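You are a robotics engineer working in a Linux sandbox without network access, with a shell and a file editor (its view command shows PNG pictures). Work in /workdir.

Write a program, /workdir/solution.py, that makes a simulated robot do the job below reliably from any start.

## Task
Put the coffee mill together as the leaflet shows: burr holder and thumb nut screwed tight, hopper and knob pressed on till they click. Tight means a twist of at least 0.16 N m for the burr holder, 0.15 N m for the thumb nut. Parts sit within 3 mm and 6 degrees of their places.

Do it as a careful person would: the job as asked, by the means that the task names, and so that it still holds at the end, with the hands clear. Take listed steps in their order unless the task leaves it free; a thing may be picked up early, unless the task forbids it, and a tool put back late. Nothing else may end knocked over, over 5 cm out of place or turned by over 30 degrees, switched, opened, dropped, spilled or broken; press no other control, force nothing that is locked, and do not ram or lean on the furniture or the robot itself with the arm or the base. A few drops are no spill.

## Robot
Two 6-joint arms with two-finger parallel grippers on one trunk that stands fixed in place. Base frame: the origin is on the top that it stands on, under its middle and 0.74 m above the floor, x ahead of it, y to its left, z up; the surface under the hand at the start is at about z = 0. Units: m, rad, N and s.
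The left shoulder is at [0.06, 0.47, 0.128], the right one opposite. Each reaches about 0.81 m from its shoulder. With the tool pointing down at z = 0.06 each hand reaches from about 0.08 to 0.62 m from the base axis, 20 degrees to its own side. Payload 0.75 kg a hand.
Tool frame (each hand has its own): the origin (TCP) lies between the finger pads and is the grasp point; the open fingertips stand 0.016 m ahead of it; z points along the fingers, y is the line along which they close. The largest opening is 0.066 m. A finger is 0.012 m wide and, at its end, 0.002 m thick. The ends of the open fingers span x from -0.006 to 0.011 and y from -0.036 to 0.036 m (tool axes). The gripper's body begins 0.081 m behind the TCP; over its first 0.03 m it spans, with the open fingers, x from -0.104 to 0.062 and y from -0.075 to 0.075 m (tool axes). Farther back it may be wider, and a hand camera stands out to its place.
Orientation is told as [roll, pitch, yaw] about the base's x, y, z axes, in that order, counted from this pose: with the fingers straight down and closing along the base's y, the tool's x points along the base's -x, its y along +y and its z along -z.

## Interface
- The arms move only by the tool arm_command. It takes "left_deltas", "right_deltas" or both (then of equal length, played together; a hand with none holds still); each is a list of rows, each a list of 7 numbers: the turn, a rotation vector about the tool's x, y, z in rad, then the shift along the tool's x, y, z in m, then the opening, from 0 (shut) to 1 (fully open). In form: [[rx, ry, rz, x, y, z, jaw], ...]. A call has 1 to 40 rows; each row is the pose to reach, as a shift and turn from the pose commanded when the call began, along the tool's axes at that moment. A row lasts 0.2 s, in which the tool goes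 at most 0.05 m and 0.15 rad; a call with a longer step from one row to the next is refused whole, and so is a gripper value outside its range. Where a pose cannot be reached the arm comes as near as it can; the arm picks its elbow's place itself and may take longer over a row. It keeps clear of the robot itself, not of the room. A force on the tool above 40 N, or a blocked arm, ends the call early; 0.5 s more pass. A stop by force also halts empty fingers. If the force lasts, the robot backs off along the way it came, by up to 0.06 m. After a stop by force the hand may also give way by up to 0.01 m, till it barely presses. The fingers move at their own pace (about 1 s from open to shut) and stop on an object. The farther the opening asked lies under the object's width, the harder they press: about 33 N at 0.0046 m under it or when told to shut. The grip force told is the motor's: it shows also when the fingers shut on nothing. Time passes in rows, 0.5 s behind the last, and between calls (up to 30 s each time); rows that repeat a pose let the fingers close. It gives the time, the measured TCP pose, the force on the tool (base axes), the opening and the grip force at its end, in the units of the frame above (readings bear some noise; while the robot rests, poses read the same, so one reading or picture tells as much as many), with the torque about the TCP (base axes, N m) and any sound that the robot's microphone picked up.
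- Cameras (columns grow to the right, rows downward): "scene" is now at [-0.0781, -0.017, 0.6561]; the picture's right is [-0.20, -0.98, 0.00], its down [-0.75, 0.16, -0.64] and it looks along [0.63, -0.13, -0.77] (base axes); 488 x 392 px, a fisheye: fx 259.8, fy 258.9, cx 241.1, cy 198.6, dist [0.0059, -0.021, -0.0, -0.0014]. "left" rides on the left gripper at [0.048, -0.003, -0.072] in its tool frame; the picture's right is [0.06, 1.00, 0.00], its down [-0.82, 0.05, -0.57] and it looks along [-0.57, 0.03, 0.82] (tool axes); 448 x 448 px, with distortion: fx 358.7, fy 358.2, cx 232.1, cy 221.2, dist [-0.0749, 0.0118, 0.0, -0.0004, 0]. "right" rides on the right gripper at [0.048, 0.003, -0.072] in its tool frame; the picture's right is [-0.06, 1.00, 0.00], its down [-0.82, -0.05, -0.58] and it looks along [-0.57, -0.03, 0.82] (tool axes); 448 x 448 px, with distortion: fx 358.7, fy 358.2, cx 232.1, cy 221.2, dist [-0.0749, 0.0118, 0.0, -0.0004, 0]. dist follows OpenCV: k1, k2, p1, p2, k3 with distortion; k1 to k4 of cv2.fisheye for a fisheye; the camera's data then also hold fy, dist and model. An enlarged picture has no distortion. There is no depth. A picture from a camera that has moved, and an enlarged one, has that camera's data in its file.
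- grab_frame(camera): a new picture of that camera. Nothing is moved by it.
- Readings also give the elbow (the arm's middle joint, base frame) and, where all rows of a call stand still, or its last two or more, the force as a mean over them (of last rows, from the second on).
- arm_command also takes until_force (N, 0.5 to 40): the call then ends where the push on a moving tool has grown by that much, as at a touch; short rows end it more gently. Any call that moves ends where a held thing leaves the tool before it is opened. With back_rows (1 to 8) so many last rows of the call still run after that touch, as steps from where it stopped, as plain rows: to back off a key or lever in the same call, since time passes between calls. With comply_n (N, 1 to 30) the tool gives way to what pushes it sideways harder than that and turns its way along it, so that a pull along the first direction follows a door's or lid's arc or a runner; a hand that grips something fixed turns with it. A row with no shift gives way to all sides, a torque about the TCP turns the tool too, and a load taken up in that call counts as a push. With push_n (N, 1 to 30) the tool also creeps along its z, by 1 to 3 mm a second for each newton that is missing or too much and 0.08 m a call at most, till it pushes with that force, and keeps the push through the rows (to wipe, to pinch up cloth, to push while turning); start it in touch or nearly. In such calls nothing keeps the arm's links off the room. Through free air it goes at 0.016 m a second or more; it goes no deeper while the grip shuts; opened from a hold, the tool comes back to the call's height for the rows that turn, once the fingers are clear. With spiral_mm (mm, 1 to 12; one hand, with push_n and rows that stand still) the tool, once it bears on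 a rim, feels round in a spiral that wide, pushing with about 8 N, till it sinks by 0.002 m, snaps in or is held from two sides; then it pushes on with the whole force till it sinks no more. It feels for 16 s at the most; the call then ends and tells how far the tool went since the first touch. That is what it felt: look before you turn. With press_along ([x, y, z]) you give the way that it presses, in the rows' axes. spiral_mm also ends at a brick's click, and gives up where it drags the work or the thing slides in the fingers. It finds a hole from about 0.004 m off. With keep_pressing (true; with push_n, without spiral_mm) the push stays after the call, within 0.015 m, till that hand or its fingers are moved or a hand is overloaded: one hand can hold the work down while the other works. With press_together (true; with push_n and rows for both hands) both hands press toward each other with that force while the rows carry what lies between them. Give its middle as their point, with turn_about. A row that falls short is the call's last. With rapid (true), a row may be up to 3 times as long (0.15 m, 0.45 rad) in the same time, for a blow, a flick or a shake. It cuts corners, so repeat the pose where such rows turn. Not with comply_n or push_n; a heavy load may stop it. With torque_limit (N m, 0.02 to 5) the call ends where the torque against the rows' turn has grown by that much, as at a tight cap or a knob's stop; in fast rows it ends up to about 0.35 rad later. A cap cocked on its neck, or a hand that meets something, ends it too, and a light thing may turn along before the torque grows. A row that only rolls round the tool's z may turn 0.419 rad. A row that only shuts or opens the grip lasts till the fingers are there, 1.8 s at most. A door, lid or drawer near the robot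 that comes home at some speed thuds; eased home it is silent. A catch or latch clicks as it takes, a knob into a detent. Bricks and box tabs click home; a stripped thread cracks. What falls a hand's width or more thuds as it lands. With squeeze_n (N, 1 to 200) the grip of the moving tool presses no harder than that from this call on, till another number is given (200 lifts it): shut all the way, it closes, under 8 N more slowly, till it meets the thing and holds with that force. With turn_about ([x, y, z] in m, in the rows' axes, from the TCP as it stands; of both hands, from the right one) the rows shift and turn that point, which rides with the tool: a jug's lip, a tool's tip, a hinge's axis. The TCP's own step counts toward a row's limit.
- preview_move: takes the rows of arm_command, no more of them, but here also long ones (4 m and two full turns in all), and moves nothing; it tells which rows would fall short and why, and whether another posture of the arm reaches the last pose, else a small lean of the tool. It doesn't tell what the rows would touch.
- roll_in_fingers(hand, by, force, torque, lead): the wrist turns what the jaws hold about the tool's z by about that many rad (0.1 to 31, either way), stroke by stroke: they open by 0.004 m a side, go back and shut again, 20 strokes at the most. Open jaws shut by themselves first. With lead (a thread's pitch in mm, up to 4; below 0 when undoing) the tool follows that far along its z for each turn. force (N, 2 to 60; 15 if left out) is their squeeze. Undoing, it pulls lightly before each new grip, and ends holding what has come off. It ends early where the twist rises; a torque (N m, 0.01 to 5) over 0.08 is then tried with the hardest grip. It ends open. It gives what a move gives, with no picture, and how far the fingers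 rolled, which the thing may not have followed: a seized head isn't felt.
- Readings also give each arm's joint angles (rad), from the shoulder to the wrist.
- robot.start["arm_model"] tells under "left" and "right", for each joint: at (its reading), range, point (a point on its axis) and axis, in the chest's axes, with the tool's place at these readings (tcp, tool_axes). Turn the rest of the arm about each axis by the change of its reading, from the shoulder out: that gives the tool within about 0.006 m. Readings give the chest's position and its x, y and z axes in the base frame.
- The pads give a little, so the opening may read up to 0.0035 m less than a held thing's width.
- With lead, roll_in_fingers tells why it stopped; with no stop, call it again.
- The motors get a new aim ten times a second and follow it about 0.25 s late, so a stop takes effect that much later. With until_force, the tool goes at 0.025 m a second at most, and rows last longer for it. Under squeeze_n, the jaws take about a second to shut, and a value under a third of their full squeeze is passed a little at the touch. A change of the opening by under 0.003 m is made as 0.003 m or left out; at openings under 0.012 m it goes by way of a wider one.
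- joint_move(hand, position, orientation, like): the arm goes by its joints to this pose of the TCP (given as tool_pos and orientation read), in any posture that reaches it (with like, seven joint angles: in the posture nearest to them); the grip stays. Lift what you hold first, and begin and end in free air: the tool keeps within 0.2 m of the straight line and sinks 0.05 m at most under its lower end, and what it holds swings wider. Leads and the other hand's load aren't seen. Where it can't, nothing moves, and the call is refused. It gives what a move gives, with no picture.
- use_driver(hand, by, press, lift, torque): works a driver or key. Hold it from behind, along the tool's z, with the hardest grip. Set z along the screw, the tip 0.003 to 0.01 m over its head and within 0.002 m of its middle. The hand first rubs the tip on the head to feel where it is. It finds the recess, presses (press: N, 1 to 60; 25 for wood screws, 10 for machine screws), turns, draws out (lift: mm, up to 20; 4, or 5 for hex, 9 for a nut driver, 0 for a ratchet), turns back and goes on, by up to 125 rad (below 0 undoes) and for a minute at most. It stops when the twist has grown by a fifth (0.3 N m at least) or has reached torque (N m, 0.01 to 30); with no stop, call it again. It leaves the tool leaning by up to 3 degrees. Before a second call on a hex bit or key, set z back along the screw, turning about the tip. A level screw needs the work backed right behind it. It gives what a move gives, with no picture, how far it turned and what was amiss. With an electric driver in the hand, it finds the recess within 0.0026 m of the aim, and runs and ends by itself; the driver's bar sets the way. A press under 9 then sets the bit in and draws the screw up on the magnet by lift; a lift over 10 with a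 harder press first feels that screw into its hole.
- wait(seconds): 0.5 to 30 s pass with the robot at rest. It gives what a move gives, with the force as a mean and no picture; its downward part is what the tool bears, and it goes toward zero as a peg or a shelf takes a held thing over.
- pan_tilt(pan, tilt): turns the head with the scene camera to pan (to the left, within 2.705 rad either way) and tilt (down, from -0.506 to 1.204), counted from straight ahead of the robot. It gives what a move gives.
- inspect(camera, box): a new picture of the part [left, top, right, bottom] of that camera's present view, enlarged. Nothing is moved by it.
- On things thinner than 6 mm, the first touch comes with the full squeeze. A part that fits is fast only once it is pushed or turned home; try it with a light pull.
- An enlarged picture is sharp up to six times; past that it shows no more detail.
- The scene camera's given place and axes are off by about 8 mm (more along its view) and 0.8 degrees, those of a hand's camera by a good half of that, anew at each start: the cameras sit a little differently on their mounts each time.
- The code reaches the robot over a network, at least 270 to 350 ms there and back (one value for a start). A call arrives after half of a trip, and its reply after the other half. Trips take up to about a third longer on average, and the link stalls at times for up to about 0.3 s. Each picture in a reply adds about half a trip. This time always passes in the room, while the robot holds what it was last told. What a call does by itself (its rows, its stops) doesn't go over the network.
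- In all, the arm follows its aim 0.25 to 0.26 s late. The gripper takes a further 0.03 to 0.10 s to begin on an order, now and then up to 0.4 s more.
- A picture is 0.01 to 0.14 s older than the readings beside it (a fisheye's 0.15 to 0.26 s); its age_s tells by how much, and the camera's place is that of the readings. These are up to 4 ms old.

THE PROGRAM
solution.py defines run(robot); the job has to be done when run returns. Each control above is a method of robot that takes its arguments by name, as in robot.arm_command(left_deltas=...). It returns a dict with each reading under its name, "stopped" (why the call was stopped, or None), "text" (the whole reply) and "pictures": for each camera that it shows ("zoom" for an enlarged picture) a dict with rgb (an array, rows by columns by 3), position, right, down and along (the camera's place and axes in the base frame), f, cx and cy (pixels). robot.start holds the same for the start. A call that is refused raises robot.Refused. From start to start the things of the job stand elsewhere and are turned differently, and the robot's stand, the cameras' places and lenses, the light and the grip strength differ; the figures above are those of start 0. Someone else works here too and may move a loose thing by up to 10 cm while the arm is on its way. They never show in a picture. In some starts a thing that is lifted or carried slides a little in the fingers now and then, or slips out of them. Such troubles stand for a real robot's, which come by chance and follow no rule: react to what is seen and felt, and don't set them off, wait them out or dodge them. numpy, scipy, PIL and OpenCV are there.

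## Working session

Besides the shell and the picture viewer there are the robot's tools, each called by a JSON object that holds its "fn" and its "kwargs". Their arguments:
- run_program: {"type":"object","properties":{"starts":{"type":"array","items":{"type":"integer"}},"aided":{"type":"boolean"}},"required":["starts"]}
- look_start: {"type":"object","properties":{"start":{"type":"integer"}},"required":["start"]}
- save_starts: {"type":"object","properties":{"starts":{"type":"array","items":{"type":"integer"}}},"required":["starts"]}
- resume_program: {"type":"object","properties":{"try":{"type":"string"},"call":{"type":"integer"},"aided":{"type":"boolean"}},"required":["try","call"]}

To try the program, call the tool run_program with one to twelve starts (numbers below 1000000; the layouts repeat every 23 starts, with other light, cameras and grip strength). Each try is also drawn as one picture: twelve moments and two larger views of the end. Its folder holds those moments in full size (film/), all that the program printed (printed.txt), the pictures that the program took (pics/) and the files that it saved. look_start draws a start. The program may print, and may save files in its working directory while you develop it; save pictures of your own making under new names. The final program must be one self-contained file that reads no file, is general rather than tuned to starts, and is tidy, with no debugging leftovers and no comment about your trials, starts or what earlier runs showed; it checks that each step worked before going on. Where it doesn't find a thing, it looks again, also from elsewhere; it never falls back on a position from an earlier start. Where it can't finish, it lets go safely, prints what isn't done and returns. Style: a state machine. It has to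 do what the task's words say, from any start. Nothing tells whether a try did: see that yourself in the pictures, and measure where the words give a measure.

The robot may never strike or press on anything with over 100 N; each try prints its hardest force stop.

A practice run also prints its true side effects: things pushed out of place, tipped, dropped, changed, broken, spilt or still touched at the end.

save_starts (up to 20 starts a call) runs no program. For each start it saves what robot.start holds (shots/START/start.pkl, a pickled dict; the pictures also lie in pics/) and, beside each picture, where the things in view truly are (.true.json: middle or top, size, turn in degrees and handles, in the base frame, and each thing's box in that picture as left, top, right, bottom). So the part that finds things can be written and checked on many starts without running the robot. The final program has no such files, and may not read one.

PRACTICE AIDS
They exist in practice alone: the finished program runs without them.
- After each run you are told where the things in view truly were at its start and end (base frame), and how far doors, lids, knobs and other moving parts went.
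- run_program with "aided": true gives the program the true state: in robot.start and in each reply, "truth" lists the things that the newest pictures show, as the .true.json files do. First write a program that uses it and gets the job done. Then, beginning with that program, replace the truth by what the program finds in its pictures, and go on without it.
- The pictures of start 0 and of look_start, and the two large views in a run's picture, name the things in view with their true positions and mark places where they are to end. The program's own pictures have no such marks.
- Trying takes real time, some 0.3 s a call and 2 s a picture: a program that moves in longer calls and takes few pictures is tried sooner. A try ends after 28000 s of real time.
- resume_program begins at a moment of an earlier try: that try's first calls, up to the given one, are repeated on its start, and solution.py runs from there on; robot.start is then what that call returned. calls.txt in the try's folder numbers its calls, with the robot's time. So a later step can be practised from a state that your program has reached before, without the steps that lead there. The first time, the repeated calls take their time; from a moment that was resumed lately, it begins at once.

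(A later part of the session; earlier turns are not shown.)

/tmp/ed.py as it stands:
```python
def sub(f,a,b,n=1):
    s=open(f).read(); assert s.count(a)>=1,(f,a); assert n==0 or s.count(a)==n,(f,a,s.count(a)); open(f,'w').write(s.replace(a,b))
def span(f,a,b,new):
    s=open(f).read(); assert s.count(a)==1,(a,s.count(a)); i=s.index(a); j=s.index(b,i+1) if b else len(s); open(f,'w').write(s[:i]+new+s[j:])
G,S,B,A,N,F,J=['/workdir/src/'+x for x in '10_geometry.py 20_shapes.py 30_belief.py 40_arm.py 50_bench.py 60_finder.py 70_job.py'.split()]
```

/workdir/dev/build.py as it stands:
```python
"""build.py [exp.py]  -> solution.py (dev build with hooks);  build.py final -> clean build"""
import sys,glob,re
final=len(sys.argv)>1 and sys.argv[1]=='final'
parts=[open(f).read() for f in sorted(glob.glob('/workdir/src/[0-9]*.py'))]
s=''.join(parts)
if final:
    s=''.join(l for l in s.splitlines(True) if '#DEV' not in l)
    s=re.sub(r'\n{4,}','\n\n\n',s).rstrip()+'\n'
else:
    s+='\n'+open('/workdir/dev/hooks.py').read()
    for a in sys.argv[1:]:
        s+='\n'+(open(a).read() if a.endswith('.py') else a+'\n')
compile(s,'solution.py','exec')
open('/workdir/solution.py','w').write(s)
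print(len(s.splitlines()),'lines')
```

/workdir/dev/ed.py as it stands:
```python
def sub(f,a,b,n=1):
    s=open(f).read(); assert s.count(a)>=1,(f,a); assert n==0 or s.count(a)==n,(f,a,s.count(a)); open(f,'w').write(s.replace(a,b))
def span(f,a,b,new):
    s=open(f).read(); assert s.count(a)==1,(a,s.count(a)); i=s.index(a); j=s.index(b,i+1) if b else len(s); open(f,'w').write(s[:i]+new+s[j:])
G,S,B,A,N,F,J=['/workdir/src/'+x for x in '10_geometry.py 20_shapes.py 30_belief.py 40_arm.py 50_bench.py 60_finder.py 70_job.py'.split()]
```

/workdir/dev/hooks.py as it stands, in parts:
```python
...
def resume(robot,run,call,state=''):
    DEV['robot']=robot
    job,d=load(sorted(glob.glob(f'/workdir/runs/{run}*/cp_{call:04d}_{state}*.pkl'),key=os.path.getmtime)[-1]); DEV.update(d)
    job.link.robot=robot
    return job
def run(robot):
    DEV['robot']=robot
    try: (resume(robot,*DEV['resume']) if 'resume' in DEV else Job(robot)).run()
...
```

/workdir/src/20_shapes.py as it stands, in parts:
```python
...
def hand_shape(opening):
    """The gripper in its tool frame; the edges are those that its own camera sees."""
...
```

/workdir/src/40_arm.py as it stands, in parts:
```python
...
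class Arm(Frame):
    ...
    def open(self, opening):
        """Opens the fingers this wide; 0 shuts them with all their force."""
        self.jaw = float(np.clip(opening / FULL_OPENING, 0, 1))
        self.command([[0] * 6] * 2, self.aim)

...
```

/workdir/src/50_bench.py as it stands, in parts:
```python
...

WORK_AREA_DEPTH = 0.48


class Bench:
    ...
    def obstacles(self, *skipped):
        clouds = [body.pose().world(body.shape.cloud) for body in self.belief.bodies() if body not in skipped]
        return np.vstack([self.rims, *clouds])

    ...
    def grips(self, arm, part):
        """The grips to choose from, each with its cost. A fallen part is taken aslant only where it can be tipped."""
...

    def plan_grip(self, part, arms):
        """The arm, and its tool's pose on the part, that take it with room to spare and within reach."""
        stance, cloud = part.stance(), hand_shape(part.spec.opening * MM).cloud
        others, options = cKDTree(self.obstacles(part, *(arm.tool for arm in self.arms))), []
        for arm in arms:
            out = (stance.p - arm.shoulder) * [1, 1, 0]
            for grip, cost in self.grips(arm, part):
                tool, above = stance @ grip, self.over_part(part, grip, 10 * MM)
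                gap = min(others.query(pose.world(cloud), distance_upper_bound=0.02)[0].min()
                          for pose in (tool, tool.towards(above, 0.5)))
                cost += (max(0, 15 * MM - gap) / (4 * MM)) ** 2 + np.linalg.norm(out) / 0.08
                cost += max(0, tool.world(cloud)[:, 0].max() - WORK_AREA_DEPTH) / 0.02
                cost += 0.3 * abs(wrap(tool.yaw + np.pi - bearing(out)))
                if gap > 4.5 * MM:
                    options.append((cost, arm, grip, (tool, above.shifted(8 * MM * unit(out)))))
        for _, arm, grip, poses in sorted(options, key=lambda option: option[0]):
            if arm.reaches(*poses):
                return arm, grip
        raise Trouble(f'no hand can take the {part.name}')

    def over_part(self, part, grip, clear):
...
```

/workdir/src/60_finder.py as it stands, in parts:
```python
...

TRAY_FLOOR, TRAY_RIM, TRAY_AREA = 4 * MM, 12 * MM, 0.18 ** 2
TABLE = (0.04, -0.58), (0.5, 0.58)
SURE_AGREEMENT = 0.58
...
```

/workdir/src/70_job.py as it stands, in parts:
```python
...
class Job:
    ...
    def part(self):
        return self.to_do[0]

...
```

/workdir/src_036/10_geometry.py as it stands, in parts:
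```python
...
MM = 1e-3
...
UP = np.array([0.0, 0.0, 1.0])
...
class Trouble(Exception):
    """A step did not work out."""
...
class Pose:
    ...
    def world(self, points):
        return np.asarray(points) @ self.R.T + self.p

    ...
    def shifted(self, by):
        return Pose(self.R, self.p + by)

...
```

View /tmp/m.png

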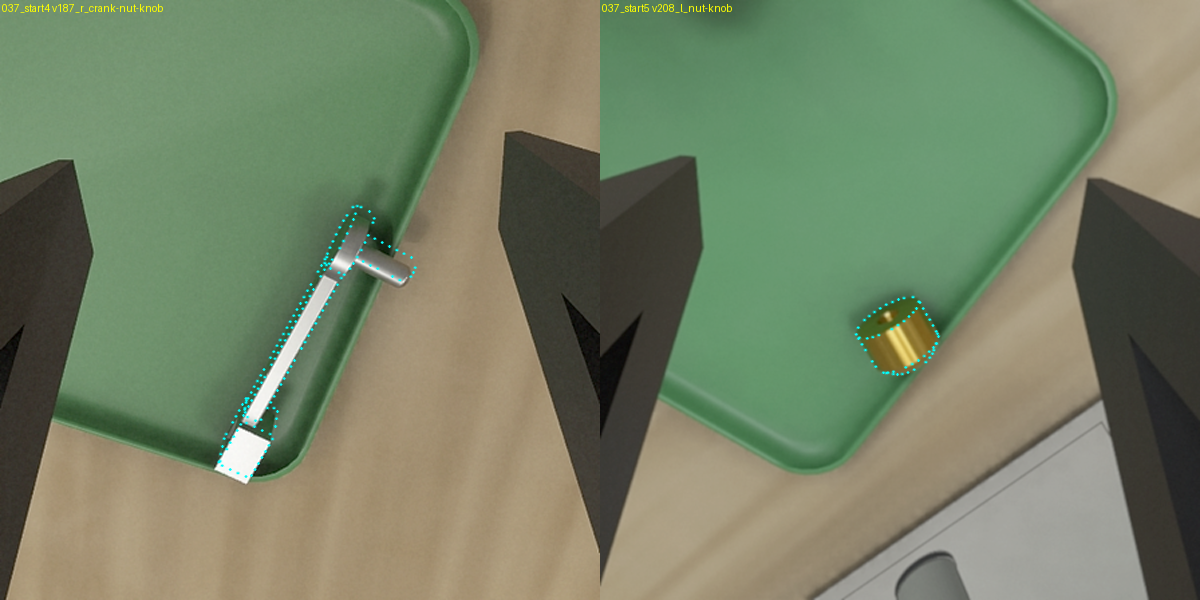

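```bash
cd /workdir; grep -B28 -A30 "does not sit right" runs/037_start4/log.txt | cut -c1-230; echo; grep -B32 -A22 "does not go in" runs/037_start10/log.txt | cut -c1-230
```

```text
[216  569.7] RESULT spindle True [ 373. -332.   46.] lean 0 truth [ 372. -337.   45.] 0
[216  569.7] STATE PREPARE spindle right cpu 174
[216  569.7] travel left 1 5.0 [117.7, 180.1, 158.1] lean [6.7, -32.2] yaw 101.8
[217  584.4] STATE PICK spindle right cpu 174
[217  584.4] travel right 1 5.0 [375.3, -331.0, 143.7] lean [-0.0, 0.0] yaw -146.9
[219  587.9]     v078_r spindle:0.88 spin(spindle):0/0.68/0.62
[221  591.0]     v079_r spindle:0.81
[223  594.9]     v080_r spindle:0.80
[225  599.7] miss grip right [-0.42  0.07  0.25] [0.08 0.01 0.1 ] F [-2.8, -0.9, -1.7] T [0.08, -0.08, -0.01]
[226  601.4] width spindle 0.0094 33.1
[227  601.4]     v081_r spindle:0.83
[227  601.4] STATE INSERT spindle right cpu 176
[228  604.4] travel right 2 3.0 [159.6, 3.6, 158.7] lean [-1.1, 0.0] yaw -179.5
[230  611.6]     v082_l holder:0.74 spindle:0.90
[231  611.6]     v083_r holder:0.76 spindle:0.80
[234  617.6]     v084_l holder:0.76 spindle:0.84
[235  617.6]     v085_r holder:0.81 spindle:0.79
[235  617.6] line_up 32 [-0.2, -0.3, 31.6] lean [0.0, -0.3] yaw 165.4 want 165
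[237  621.3]     v086_l holder:0.76 spindle:0.84
[237  621.3] lower 26.8 [-0.3, 0.2, 26.5] lean [-0.0, 0.3] yaw 165.1 F [0.0, -0.5, -1.2] T [-0.03, 0.0, 0.0]
[239  624.1]     v087_l holder:0.00/335 spindle:0.74 | holder:0.80 spindle:0.88 gain 0.24!
[239  624.1] lower 21.7 [-0.7, -1.2, 21.1] lean [-1.4, 0.0] yaw 165.4 F [0.8, -0.8, -1.5] T [-0.01, 0.06, 0.03]
[241  627.4]     v088_l holder:0.59/352 spindle:0.92 | holder:0.79 spindle:0.88 gain 0.12!
[241  627.4] lower 16.5 [-1.8, -2.2, 19.1] lean [-1.2, -0.7] yaw 165.1 F [0.3, 0.2, -1.5] T [0.11, -0.08, 0.01]
[244  636.1] STATE CHECK spindle right cpu 181
[245  636.1]     v089_l holder:0.00/343 spindle:0.82 | holder:0.71 spindle:0.79 gain 0.11!
[246  636.1]     v090_r holder:0.76 spindle:0.62/156 | holder:0.76 spindle:0.76 gain 0.05!
[247  636.1] SEATING spindle False [1.1, -0.5, 21.1] lean [-0.9, 0.7] yaw 164.7
[247  636.1] TROUBLE the spindle does not sit right
[247  636.1] RESULT spindle True [155.   2. 121.] lean 1 truth [159.   2. 118.] 0
[247  636.1] STATE PREPARE spindle right cpu 186
[247  636.1] STATE PICK spindle right cpu 186
[247  636.1] travel right 1 7.1 [155.3, 3.7, 219.3] lean [0.0, -0.0] yaw -103.1
[249  646.9]     v091_r spin(spindle):-2/0.66/0.60 knob:0.91
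[251  649.7]     v092_r spindle:0.78
[253  654.0]     v093_r spindle:0.79
[255  658.3] miss grip right [ 0.4  -0.27 -0.43] [-0.07 -0.17  0.03] F [0.6, 1.7, 0.7] T [-0.13, 0.03, 0.0]
[256  659.9] width spindle 0.0094 33.2
[257  659.9]     v094_r spindle:0.78
[257  659.9] STATE INSERT spindle right cpu 187
[258  662.9] travel right 1 2.7 [158.1, 2.5, 157.6] lean [0.0, -0.5] yaw -177.7
[260  667.1]     v095_l holder:0.66/326 spindle:0.90 | holder:0.70 spindle:0.91 gain 0.03
[261  667.1]     v096_r holder:0.79 spindle:0.83
[265  675.8]     v097_l holder:0.62/311 spindle:0.83 | holder:0.70 spindle:0.89 gain 0.07!
[266  675.8]     v098_r holder:0.78 spindle:0.85
[266  675.8] line_up 32 [-0.1, 0.4, 32.0] lean [-0.1, -0.2] yaw 90.9 want 90
[268  680.5]     v099_l holder:0.71 spindle:0.88
[268  680.5] lower 26.8 [-0.8, 0.3, 27.2] lean [0.1, -0.1] yaw 89.8 F [1.3, 4.2, 1.3] T [-0.06, 0.04, 0.0]
[270  683.1]     v100_l holder:0.69 spindle:0.89
[270  683.1] lower 21.7 [0.1, 0.4, 21.7] lean [-0.1, -0.0] yaw 89.9 F [-0.5, 2.6, -0.3] T [-0.13, 0.01, 0.04]
[272  685.8]     v101_l holder:0.71 spindle:0.89
[272  685.8] lower 16.5 [0.0, 0.3, 17.6] lean [0.0, -0.1] yaw 90.0 F [-0.6, 4.6, 5.4] T [-0.23, 0.06, 0.04]
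[275  693.1] STATE CHECK spindle right cpu 193
[276  693.1]     v102_l holder:0.71 spindle:0.78
[277  693.1]     v103_r holder:0.77 spindle:0.80
[278  693.1] SEATING spindle False [0.3, 0.7, 17.0] lean [-0.3, -0.5] yaw 89.7
[278  693.1] STATE PREPARE ring right cpu 194
[278  693.1] travel right 2 5.0 [116.8, -172.3, 162.3] lean [6.6, 32.1] yaw -101.6
[279  702.0] STATE PICK ring left cpu 194

[412 1035.0]     v148_l holder:0.79 spindle:0.86 hopper:0.96
[413 1035.0]     v149_r holder:0.66/94 hopper:0.93 | holder:0.71 hopper:0.92 gain 0.01
[418 1046.3]     v150_l holder:0.80 spindle:0.83 hopper:0.88
[419 1046.3]     v151_r holder:0.76 hopper:0.91
[419 1046.3] line_up 103 [0.2, -0.7, 101.2] lean [-0.2, 0.2] yaw 30.2 want 30
[422 1051.3]     v152_l holder:0.84 spindle:0.84 hopper:0.87
[423 1051.3]     v153_r holder:0.72 hopper:0.92
[423 1051.3] line_up 103 [0.3, -0.4, 102.8] lean [-0.0, 0.1] yaw 30.4 want 30
[425 1054.8]     v154_l holder:0.81 spindle:0.86 hopper:0.88
[425 1054.8] lower 97.0 [0.9, -0.8, 99.3] lean [0.0, -0.1] yaw 30.1 F [-1.7, -5.0, -3.8] T [0.13, -0.01, 0.01]
[430 1063.4]     v155_l holder:0.77 hopper:0.83
[431 1063.4]     v156_r holder:0.55/99 spindle:0.71 hopper:0.94 | holder:0.59 spindle:0.70 hopper:0.92 gain -0.00
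[431 1063.4] line_up 61 [0.2, -0.1, 60.3] lean [0.1, -0.1] yaw 30.8 want 30
[433 1071.2]     v157_l holder:0.73 hopper:0.81
[433 1071.2] lower 55.0 [1.6, -1.9, 52.3] lean [0.3, -0.2] yaw 28.7 F [-0.5, -4.2, -2.7] T [0.11, -0.04, 0.02]
[438 1079.0]     v158_l holder:0.74 hopper:0.77
[439 1079.0]     v159_r holder:0.65/98 spindle:0.62/59 hopper:0.93 | holder:0.80 spindle:0.71 hopper:0.93 gain 0.06!
[439 1079.0] line_up 36 [1.1, 0.9, 35.6] lean [-0.6, 0.1] yaw 28.2 want 30
[444 1091.1]     v160_l holder:0.76 hopper:0.78
[445 1091.1]     v161_r holder:0.69 spindle:0.70 hopper:0.90
[445 1091.1] line_up 36 [0.9, -1.6, 37.9] lean [0.5, -0.0] yaw 35.0 want 30
[447 1095.3]     v162_l holder:0.79 hopper:0.84
[448 1095.3]     v163_r holder:0.69 spindle:0.73 hopper:0.92
[448 1095.3] line_up 36 [-0.3, -0.0, 35.4] lean [-0.2, -0.2] yaw 27.9 want 30
[450 1099.5]     v164_l holder:0.71 hopper:0.81
[450 1099.5] lower 31.4 [-1.0, -1.4, 31.1] lean [-0.1, 0.1] yaw 31.2 F [0.1, 1.0, -0.6] T [-0.04, 0.01, 0.02]
[452 1102.7]     v165_l holder:0.79 hopper:0.75
[452 1102.7] lower 26.9 [-1.8, -0.5, 29.0] lean [0.0, -0.4] yaw 29.3 F [-1.2, 0.8, 3.6] T [-0.16, -0.02, -0.03]
[454 1105.7]     v166_l holder:0.83 hopper:0.73
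[454 1105.7] lower 22.4 [-1.8, -0.2, 29.0] lean [0.2, -0.8] yaw 29.2 F [-2.0, -0.2, 8.6] T [-0.47, -0.04, -0.09]
[456 1108.7]     v167_l holder:0.74 hopper:0.00/233 | holder:0.72 hopper:0.86 gain 0.19!
[456 1108.7] lower 22.4 [-1.3, 0.5, 27.7] lean [-0.5, -1.8] yaw 17.9 F [-2.0, -5.9, 0.4] T [0.05, -0.06, -0.06]
[456 1108.7] TROUBLE the hopper does not go in
[456 1108.7] STATE RECOVER hopper right cpu 323
[458 1116.6] travel left 1 5.0 [114.0, 160.8, 163.5] lean [6.8, -32.2] yaw 101.9
[460 1118.2]     v168_l jar:0.77 holder:0.65/204 spindle:0.66/116 ring:0.77 | jar:0.79 holder:0.77 spindle:0.82 ring:0.90 gain 0.10!
[460 1118.2] STATE INSERT hopper right cpu 325
[460 1118.2] travel right 1 3.0 [162.6, 2.0, 219.7] lean [-2.2, -0.9] yaw -177.1
[462 1122.9]     v169_l holder:0.86 spindle:0.79 hopper:0.96
[463 1122.9]     v170_r holder:0.72 hopper:0.94
[468 1132.5]     v171_l holder:0.79 spindle:0.76 hopper:0.89
[469 1132.5]     v172_r holder:0.65/110 hopper:0.92 | holder:0.70 hopper:0.91 gain 0.01
[469 1132.5] line_up 103 [0.1, 0.3, 105.6] lean [0.1, -0.2] yaw 30.2 want 30
[474 1143.2]     v173_l holder:0.88 spindle:0.81 hopper:0.88
[475 1143.2]     v174_r holder:0.59/112 hopper:0.93 | holder:0.69 hopper:0.91 gain 0.02
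[475 1143.2] line_up 103 [0.9, 0.0, 103.4] lean [-0.1, -0.0] yaw 26.7 want 30
[480 1154.0]     v175_l holder:0.83 spindle:0.83 hopper:0.85
[481 1154.0]     v176_r holder:0.66/111 hopper:0.93 | holder:0.71 hopper:0.92 gain 0.01
[481 1154.0] line_up 103 [-0.6, 0.2, 102.8] lean [0.0, 0.0] yaw 30.3 want 30
[483 1160.0]     v177_l holder:0.81 spindle:0.83 hopper:0.86
[483 1160.0] lower 97.0 [0.3, -1.1, 98.9] lean [-0.1, 0.0] yaw 29.9 F [0.6, 2.3, 0.5] T [-0.11, 0.01, 0.04]
[488 1168.7]     v178_l holder:0.80 hopper:0.88
[489 1168.7]     v179_r holder:0.54/95 spindle:0.59/50 hopper:0.91 | holder:0.61 spindle:0.67 hopper:0.90 gain 0.03
[489 1168.7] line_up 61 [1.1, -1.6, 61.2] lean [0.3, -0.2] yaw 26.6 want 30
[493 1179.2]     v180_l holder:0.82 hopper:0.79
```

```bash
cd /workdir; python3 - <<'E'
exec(open('dev/ed.py').read())
span(N,'    def plan_grip(self, part, arms):','                tool, above = stance','''    def plan_grip(self, part, arms, lowest=0.0):
        """The arm, and its tool's pose on the part, that take it with room to spare and within reach.

        Where a tray's rim leaves no room, the fingertips stay above the rim.
        """
        stance, cloud, options = part.stance(), hand_shape(part.spec.opening * MM).cloud, []
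        others = self.obstacles(part, *(arm.tool for arm in self.arms))
        others = cKDTree(others[others[:, 2] > lowest])
        for arm in arms:
            out = (stance.p - arm.shoulder) * [1, 1, 0]
            for grip, cost in self.grips(arm, part):
                grip = grip.shifted(max(0, lowest - (stance @ grip).world(cloud)[:, 2].min()) * UP)
''')
sub(N,'''        raise Trouble(f'no hand can take the {part.name}')
''','''        if lowest < TRAY_RIM:
            return self.plan_grip(part, arms, TRAY_RIM + 0.5 * MM)
        raise Trouble(f'no hand can take the {part.name}')
''')
sub(N,"WORK_AREA_DEPTH = 0.48\n","WORK_AREA_DEPTH = 0.48\nTRAY_FLOOR, TRAY_RIM, TRAY_AREA = 4 * MM, 12 * MM, 0.18 ** 2\n")
sub(F,"TRAY_FLOOR, TRAY_RIM, TRAY_AREA = 4 * MM, 12 * MM, 0.18 ** 2\n","")
E
ls runs/037_start4/cp_* | tail -50 | grep "PREPARE_crank" | head -4; ls runs/037_start5/cp_* | grep "PREPARE_nut" | head -4
python3 dev/build.py "DEV['resume']=('037_start4',507,'PREPARE')" "DEV['stop']=lambda j: j.part.name=='nut'"
```

```text
runs/037_start4/cp_0487_PREPARE_crank.pkl
runs/037_start4/cp_0502_PREPARE_crank.pkl
runs/037_start4/cp_0507_PREPARE_crank.pkl
runs/037_start4/cp_0511_PREPARE_crank.pkl
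runs/037_start5/cp_0545_PREPARE_nut.pkl
runs/037_start5/cp_0579_PREPARE_nut.pkl
runs/037_start5/cp_0584_PREPARE_nut.pkl
runs/037_start5/cp_0588_PREPARE_nut.pkl
2040 lines
```

{"fn": "resume_program", "kwargs": {"try": "037_start4", "call": 507, "aided": true}}

```text
start 4: the program ran to its end; ended at 1343 s after 29 calls; force stops 0; side effects: none; picture: runs/038_start4/film.png
truly, at the start (base frame, m): coffee mill jar middle [0.364, -0.103, 0.036], turned 170.0 degrees; mill spindle middle [0.383, -0.355, 0.045], turned 76.0 degrees; ring burr middle [0.367, 0.166, 0.015], turned 118.0 degrees; mill crank middle [0.287, -0.384, 0.017], turned -100.0 degrees; burr holder middle [0.278, 0.085, 0.019], turned 88.0 degrees; mill hopper middle [0.359, -0.442, 0.029], turned 76.0 degrees; thumb nut middle [0.368, 0.079, 0.013], turned 88.0 degrees; crank knob middle [0.278, 0.175, 0.021], turned 88.0 degrees; dish tray middle [0.321, 0.126, 0.006], turned -92.0 degrees; leaflet middle [0.573, -0.087, 0.133], turned -93.0 degrees; checked tea towel middle [0.309, 0.495, 0.021], its own corners [[0.298, 0.499, 0.001], [0.382, 0.561, 0.001], [0.266, 0.584, 0.001], [0.289, 0.328, 0.001]], 29% lying open; dish tray middle [0.328, -0.393, 0.006], turned -104.0 degrees
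truly, at the end (base frame, m): coffee mill jar middle [0.159, 0.002, 0.036], turned 13.0 degrees; mill spindle middle [0.159, 0.002, 0.118], turned -30.0 degrees; ring burr middle [0.159, 0.003, 0.087], turned 61.0 degrees; mill crank middle [0.259, -0.343, 0.015], turned -110.0 degrees; burr holder middle [0.159, 0.002, 0.074], turned -119.0 degrees; mill hopper middle [0.159, 0.002, 0.102], turned 78.0 degrees; thumb nut middle [0.368, 0.079, 0.013], turned 88.0 degrees; crank knob middle [0.278, 0.175, 0.021], turned 88.0 degrees; dish tray middle [0.327, -0.393, 0.006], turned -104.0 degrees; dish tray middle [0.321, 0.126, 0.006], turned -92.0 degrees; checked tea towel middle [0.309, 0.495, 0.021], its own corners [[0.298, 0.499, 0.001], [0.382, 0.561, 0.001], [0.266, 0.584, 0.001], [0.289, 0.328, 0.001]], 29% lying open; leaflet middle [0.573, -0.087, 0.133], turned -93.0 degrees
er())()
                 ~~~~~~~~~~~~~~~~~~~~~~~~~~~~~~~~~~~~~~^^
  File "solution.py", line 1665, in recover
    if bench.mill() and not bench.study(self.helper, bench.mill()):
                            ~~~~~~~~~~~^^^^^^^^^^^^^^^^^^^^^^^^^^^
  File "solution.py", line 1081, in study
    view = arm.camera.look(np.vstack([part.cloud() for part in parts]), margin)
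  File "solution.py", line 597, in look
    share = max(*((np.ptp(pixels, axis=0) + 2 * margin * scale) / whole.size), scale * FINEST_PIXEL, 1 / 6)
                  ~~~~~~~~~~~~~~~~~~~~~~~~~~~~~~~~~~~~~~~~~~~~~~^~~~~~~~~~~~
ValueError: operands could not be broadcast together with shapes (2,) (0,) 
recover: operands could not be broadcast together with shapes (2,) (0,) 
Traceback (most recent call last):
  File "solution.py", line 1502, in run
    self.state = getattr(self, self.state.name.lower())()
                 ~~~~~~~~~~~~~~~~~~~~~~~~~~~~~~~~~~~~~~^^
  File "solution.py", line 1665, in recover
    if bench.mill() and not bench.study(self.helper, bench.mill()):
                            ~~~~~~~~~~~^^^^^^^^^^^^^^^^^^^^^^^^^^^
  File "solution.py", line 1081, in study
    view = arm.camera.look(np.vstack([part.cloud() for part in parts]), margin)
  File "solution.py", line 597, in look
    share = max(*((np.ptp(pixels, axis=0) + 2 * margin * scale) / whole.size), scale * FINEST_PIXEL, 1 / 6)
                  ~~~~~~~~~~~~~~~~~~~~~~~~~~~~~~~~~~~~~~~~~~~~~~^~~~~~~~~~~~
ValueError: operands could not be broadcast together with shapes (2,) (0,) 
recover: operands could not be broadcast together with shapes (2,) (0,) 
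Traceback (most recent call last):
  File "solution.py", line 1502, in run
    self.state = getattr(self, self.state.name.lower())()
                 ~~~~~~~~~~~~~~~~~~~~~~~~~~~~~~~~~~~~~~^^
  File "solution.py", line 1665, in recover
    if bench.mill() and not bench.study(self.helper, bench.mill()):
                            ~~~~~~~~~~~^^^^^^^^^^^^^^^^^^^^^^^^^^^
  File "solution.py", line 1081, in study
    view = arm.camera.look(np.vstack([part.cloud() for part in parts]), margin)
  File "solution.py", line 597, in look
    share = max(*((np.ptp(pixels, axis=0) + 2 * margin * scale) / whole.size), scale * FINEST_PIXEL, 1 / 6)
                  ~~~~~~~~~~~~~~~~~~~~~~~~~~~~~~~~~~~~~~~~~~~~~~^~~~~~~~~~~~
ValueError: operands could not be broadcast together with shapes (2,) (0,) 
recover: operands could not be broadcast together with shapes (2,) (0,) 
Not done: crank, nut, knob
```

```bash
cd /workdir; python3 - <<'E'
exec(open('dev/ed.py').read())
sub('dev/hooks.py',"    job.link.robot=robot\n","""    job.link.robot=robot
    for c in job.bench.belief.frames:
        if isinstance(c,Camera): c.lens['rgb']=np.zeros((392,488,3) if c.name=='scene' else (448,448,3),np.uint8)
""")
E
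python3 dev/build.py "DEV['resume']=('037_start4',507,'PREPARE')" "DEV['stop']=lambda j: j.part.name=='nut'"
```

```text
2042 lines
```

{"fn": "resume_program", "kwargs": {"try": "037_start4", "call": 507, "aided": true}}

```text
start 4: the program ran to its end; ended at 1743 s after 149 calls; force stops 0; side effects: none; picture: runs/039_start4/film.png
truly, at the start (base frame, m): coffee mill jar middle [0.364, -0.103, 0.036], turned 170.0 degrees; mill spindle middle [0.383, -0.355, 0.045], turned 76.0 degrees; ring burr middle [0.367, 0.166, 0.015], turned 118.0 degrees; mill crank middle [0.287, -0.384, 0.017], turned -100.0 degrees; burr holder middle [0.278, 0.085, 0.019], turned 88.0 degrees; mill hopper middle [0.359, -0.442, 0.029], turned 76.0 degrees; thumb nut middle [0.368, 0.079, 0.013], turned 88.0 degrees; crank knob middle [0.278, 0.175, 0.021], turned 88.0 degrees; dish tray middle [0.321, 0.126, 0.006], turned -92.0 degrees; leaflet middle [0.573, -0.087, 0.133], turned -93.0 degrees; checked tea towel middle [0.309, 0.495, 0.021], its own corners [[0.298, 0.499, 0.001], [0.382, 0.561, 0.001], [0.266, 0.584, 0.001], [0.289, 0.328, 0.001]], 29% lying open; dish tray middle [0.328, -0.393, 0.006], turned -104.0 degrees
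truly, at the end (base frame, m): coffee mill jar middle [0.159, 0.002, 0.036], turned 13.0 degrees; mill spindle middle [0.158, 0.003, 0.118], turned -29.0 degrees; ring burr middle [0.159, 0.003, 0.087], turned 61.0 degrees; mill crank middle [0.121, 0.024, 0.143], turned 150.0 degrees; burr holder middle [0.159, 0.002, 0.074], turned -119.0 degrees; mill hopper middle [0.159, 0.002, 0.102], turned 78.0 degrees; crank knob middle [0.278, 0.175, 0.021], turned 88.0 degrees; dish tray middle [0.321, 0.126, 0.006], turned -92.0 degrees; checked tea towel middle [0.309, 0.495, 0.021], its own corners [[0.298, 0.499, 0.001], [0.382, 0.561, 0.001], [0.266, 0.584, 0.001], [0.289, 0.328, 0.001]], 29% lying open; leaflet middle [0.573, -0.087, 0.133], turned -93.0 degrees
set_down: the crank has to be taken anew
set_down: the crank has to be taken anew
set_down: the crank has to be taken anew
set_down: the crank has to be taken anew
```

```bash
cd /workdir; grep -v "travel\|^\[.*line_up" runs/039_start4/log.txt | cut -c1-200 | head -90
```

```text
[507 1286.2] STATE PREPARE crank right cpu 0
[508 1294.4] STATE PICK crank right cpu 4
[510 1299.5]     v188_r 
[512 1303.2]     v189_r crank:0.58/184 | crank:0.63 gain 0.05!
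[514 1307.7]     v190_r crank:0.64/212 | crank:0.74 gain 0.10!
[516 1311.7]     v191_r crank:0.74
[518 1314.6]     v192_r crank:0.70
[521 1320.5] miss grip right [1.7  1.18 2.4 ] [ 0.42 -0.52  0.06] F [-0.7, -1.2, 14.7] T [0.08, 0.26, 0.06]
[522 1322.4] width crank 0.0047 33.2
[523 1322.4]     v193_r crank:0.74
[523 1322.4] STATE SET_DOWN crank right cpu 10
[526 1333.0]     v194_r crank:0.99
[528 1339.1] set down [72.5, -243.0, 8.9] lean [28.4, -49.8] yaw 29.7 F [-1.5, -2.6, 0.0] T [0.13, 0.02, -0.01]
[531 1344.9] TROUBLE the crank has to be taken anew
[531 1344.9] STATE EXAMINE crank right cpu 12
[533 1350.0] finds crank:0.68@72,-242/90 crank:0.68@72,-242/90 crank:0.55@142,-202/90 crank:0.53@141,-201/87
[533 1350.0]     v195_r  spin(crank):0/0.70/0.10
[533 1350.0] STATE PREPARE crank right cpu 58
[533 1350.0] STATE PICK crank right cpu 60
[535 1388.2]     v196_r crank:0.78 spin(crank):-2/0.72/0.35
[537 1392.8]     v197_r crank:0.79
[539 1395.8]     v198_r crank:0.65/232 | crank:0.71 gain 0.06!
[542 1404.4] miss grip right [ 0.96 -0.01  0.18] [-0.11 -0.13 -0.13] F [-2.0, -1.2, -0.5] T [0.05, -0.06, 0.02]
[543 1406.3] width crank 0.0047 33.3
[544 1406.3]     v199_r crank:0.73
[544 1406.3] STATE SET_DOWN crank right cpu 66
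[548 1420.9]     v200_r crank:0.95
[550 1428.2] set down [104.4, -224.3, 9.3] lean [28.2, -49.9] yaw -127.7 F [0.6, -0.4, -0.1] T [-0.01, 0.1, 0.04]
[553 1435.5] TROUBLE the crank has to be taken anew
[553 1435.5] STATE EXAMINE crank right cpu 69
[556 1447.5] finds crank:0.89@102,-225/90 crank:0.53@102,-221/90
[556 1447.5]     v201_r  spin(crank):0/0.59/0.05
[556 1447.5] STATE PREPARE crank right cpu 109
[556 1447.5] STATE PICK crank right cpu 110
[558 1482.9]     v202_r crank:0.87 spin(crank):0/0.57/0.03
[560 1487.0]     v203_r crank:0.88
[562 1489.5]     v204_r crank:0.88
[564 1493.9]     v205_r crank:0.87
[567 1500.1] miss grip right [ 0.13 -0.33 -0.88] [-0.05  0.07  0.06] F [-0.2, -1.5, -1.3] T [-0.07, 0.04, 0.0]
[568 1502.0] width crank 0.0097 33.1
[569 1502.0]     v206_r crank:0.86
[569 1502.0] STATE SET_DOWN crank right cpu 114
[572 1511.6]     v207_r crank:0.76
[574 1518.3] set down [100.3, -230.3, 8.7] lean [49.7, 28.4] yaw -164.0 F [-0.2, 0.8, -1.3] T [-0.08, 0.06, -0.03]
[577 1525.3] TROUBLE the crank has to be taken anew
[577 1525.3] STATE EXAMINE crank right cpu 117
[579 1530.2] finds crank:0.94@100,-229/90
[579 1530.2]     v208_r  spin(crank):0/0.61/0.10
[579 1530.2] STATE PREPARE crank right cpu 155
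[579 1530.2] STATE PICK crank right cpu 156
[581 1568.4]     v209_r crank:0.88 spin(crank):0/0.51/-0.04
[583 1572.7]     v210_r crank:0.86
[585 1577.3]     v211_r crank:0.82
[587 1582.0] miss grip right [-0.08 -0.22 -0.78] [-0.16  0.07 -0.24] F [0.2, -0.5, -0.3] T [-0.07, 0.06, 0.02]
[588 1583.7] width crank 0.0097 32.7
[589 1583.7]     v212_r crank:0.78
[589 1583.7] STATE SET_DOWN crank right cpu 160
[593 1598.1]     v213_r crank:0.82
[595 1605.6] set down [135.9, -210.3, 3.5] lean [0.5, 0.3] yaw -150.9 F [1.8, -1.1, 3.4] T [-0.01, 0.02, 0.08]
[598 1612.1] TROUBLE the crank has to be taken anew
[598 1612.1] STATE EXAMINE crank right cpu 163
[601 1625.1] finds crank:0.85@133,-207/0 crank:0.84@133,-207/0 crank:0.81@133,-208/0 crank:0.59@141,-209/167 crank:0.59@62,-247/6 crank:0.54@133,-206/98 crank:0.53@64,-245/9 crank:0.52@68,-249/166
[601 1625.1]     v214_r  spin(crank):0/0.69/0.05
[601 1625.1] STATE PREPARE crank right cpu 205
[601 1625.1] STATE PICK crank right cpu 205
[603 1663.0]     v215_r 
[605 1665.6]     v216_r crank:0.86
[607 1668.0]     v217_r crank:0.93
[609 1670.3]     v218_r crank:0.90
[611 1673.7]     v219_r crank:0.91
[612 1676.0] miss grip right [ 0.38  0.09 -0.16] [-0.02 -0.16 -0.  ] F [-1.3, -2.0, -2.0] T [0.12, -0.09, 0.06]
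[613 1677.7] width crank 0.0176 33.0
[614 1677.7]     v220_r crank:0.96
[614 1677.7] STATE INSERT crank right cpu 206
[616 1683.6]     v221_l hopper:0.89 spindle:0.91 crank:0.87
[617 1683.6]     v222_r hopper:0.97 crank:0.95
[622 1694.4]     v223_l hopper:0.85 spindle:0.87 crank:0.94
[623 1694.4]     v224_r hopper:0.96 crank:0.94
[628 1702.8]     v225_l hopper:0.88 spindle:0.89 crank:0.95
[629 1702.8]     v226_r hopper:0.97 crank:0.96
[631 1706.2]     v227_l hopper:0.89 spindle:0.93 crank:0.94
[632 1706.2]     v228_r hopper:0.96 crank:0.95
[634 1709.7]     v229_l hopper:0.84 spindle:0.91 crank:0.94
[634 1709.7] lower 80.0 [0.6, -0.6, 79.0] lean [0.1, 0.2] yaw -179.7 F [-0.5, -3.9, -3.4] T [0.12, -0.03, -0.01]
[639 1717.4]     v230_l hopper:0.84 spindle:0.70 crank:0.92
[640 1717.4]     v231_r hopper:0.98 crank:0.94
[643 1722.5]     v232_l hopper:0.83 spindle:0.88 crank:0.94
[644 1722.5]     v233_r hopper:0.94 crank:0.96
[646 1726.1]     v234_l hopper:0.85 spindle:0.74 crank:0.94
[646 1726.1] lower 67.8 [0.3, -0.7, 66.0] lean [-0.1, 0.0] yaw 179.6 F [0.0, -2.9, -1.3] T [0.0, -0.03, -0.02]
```

```bash
cd /workdir; cp -r src src_040; python3 dev/build.py
```

```text
2038 lines
```

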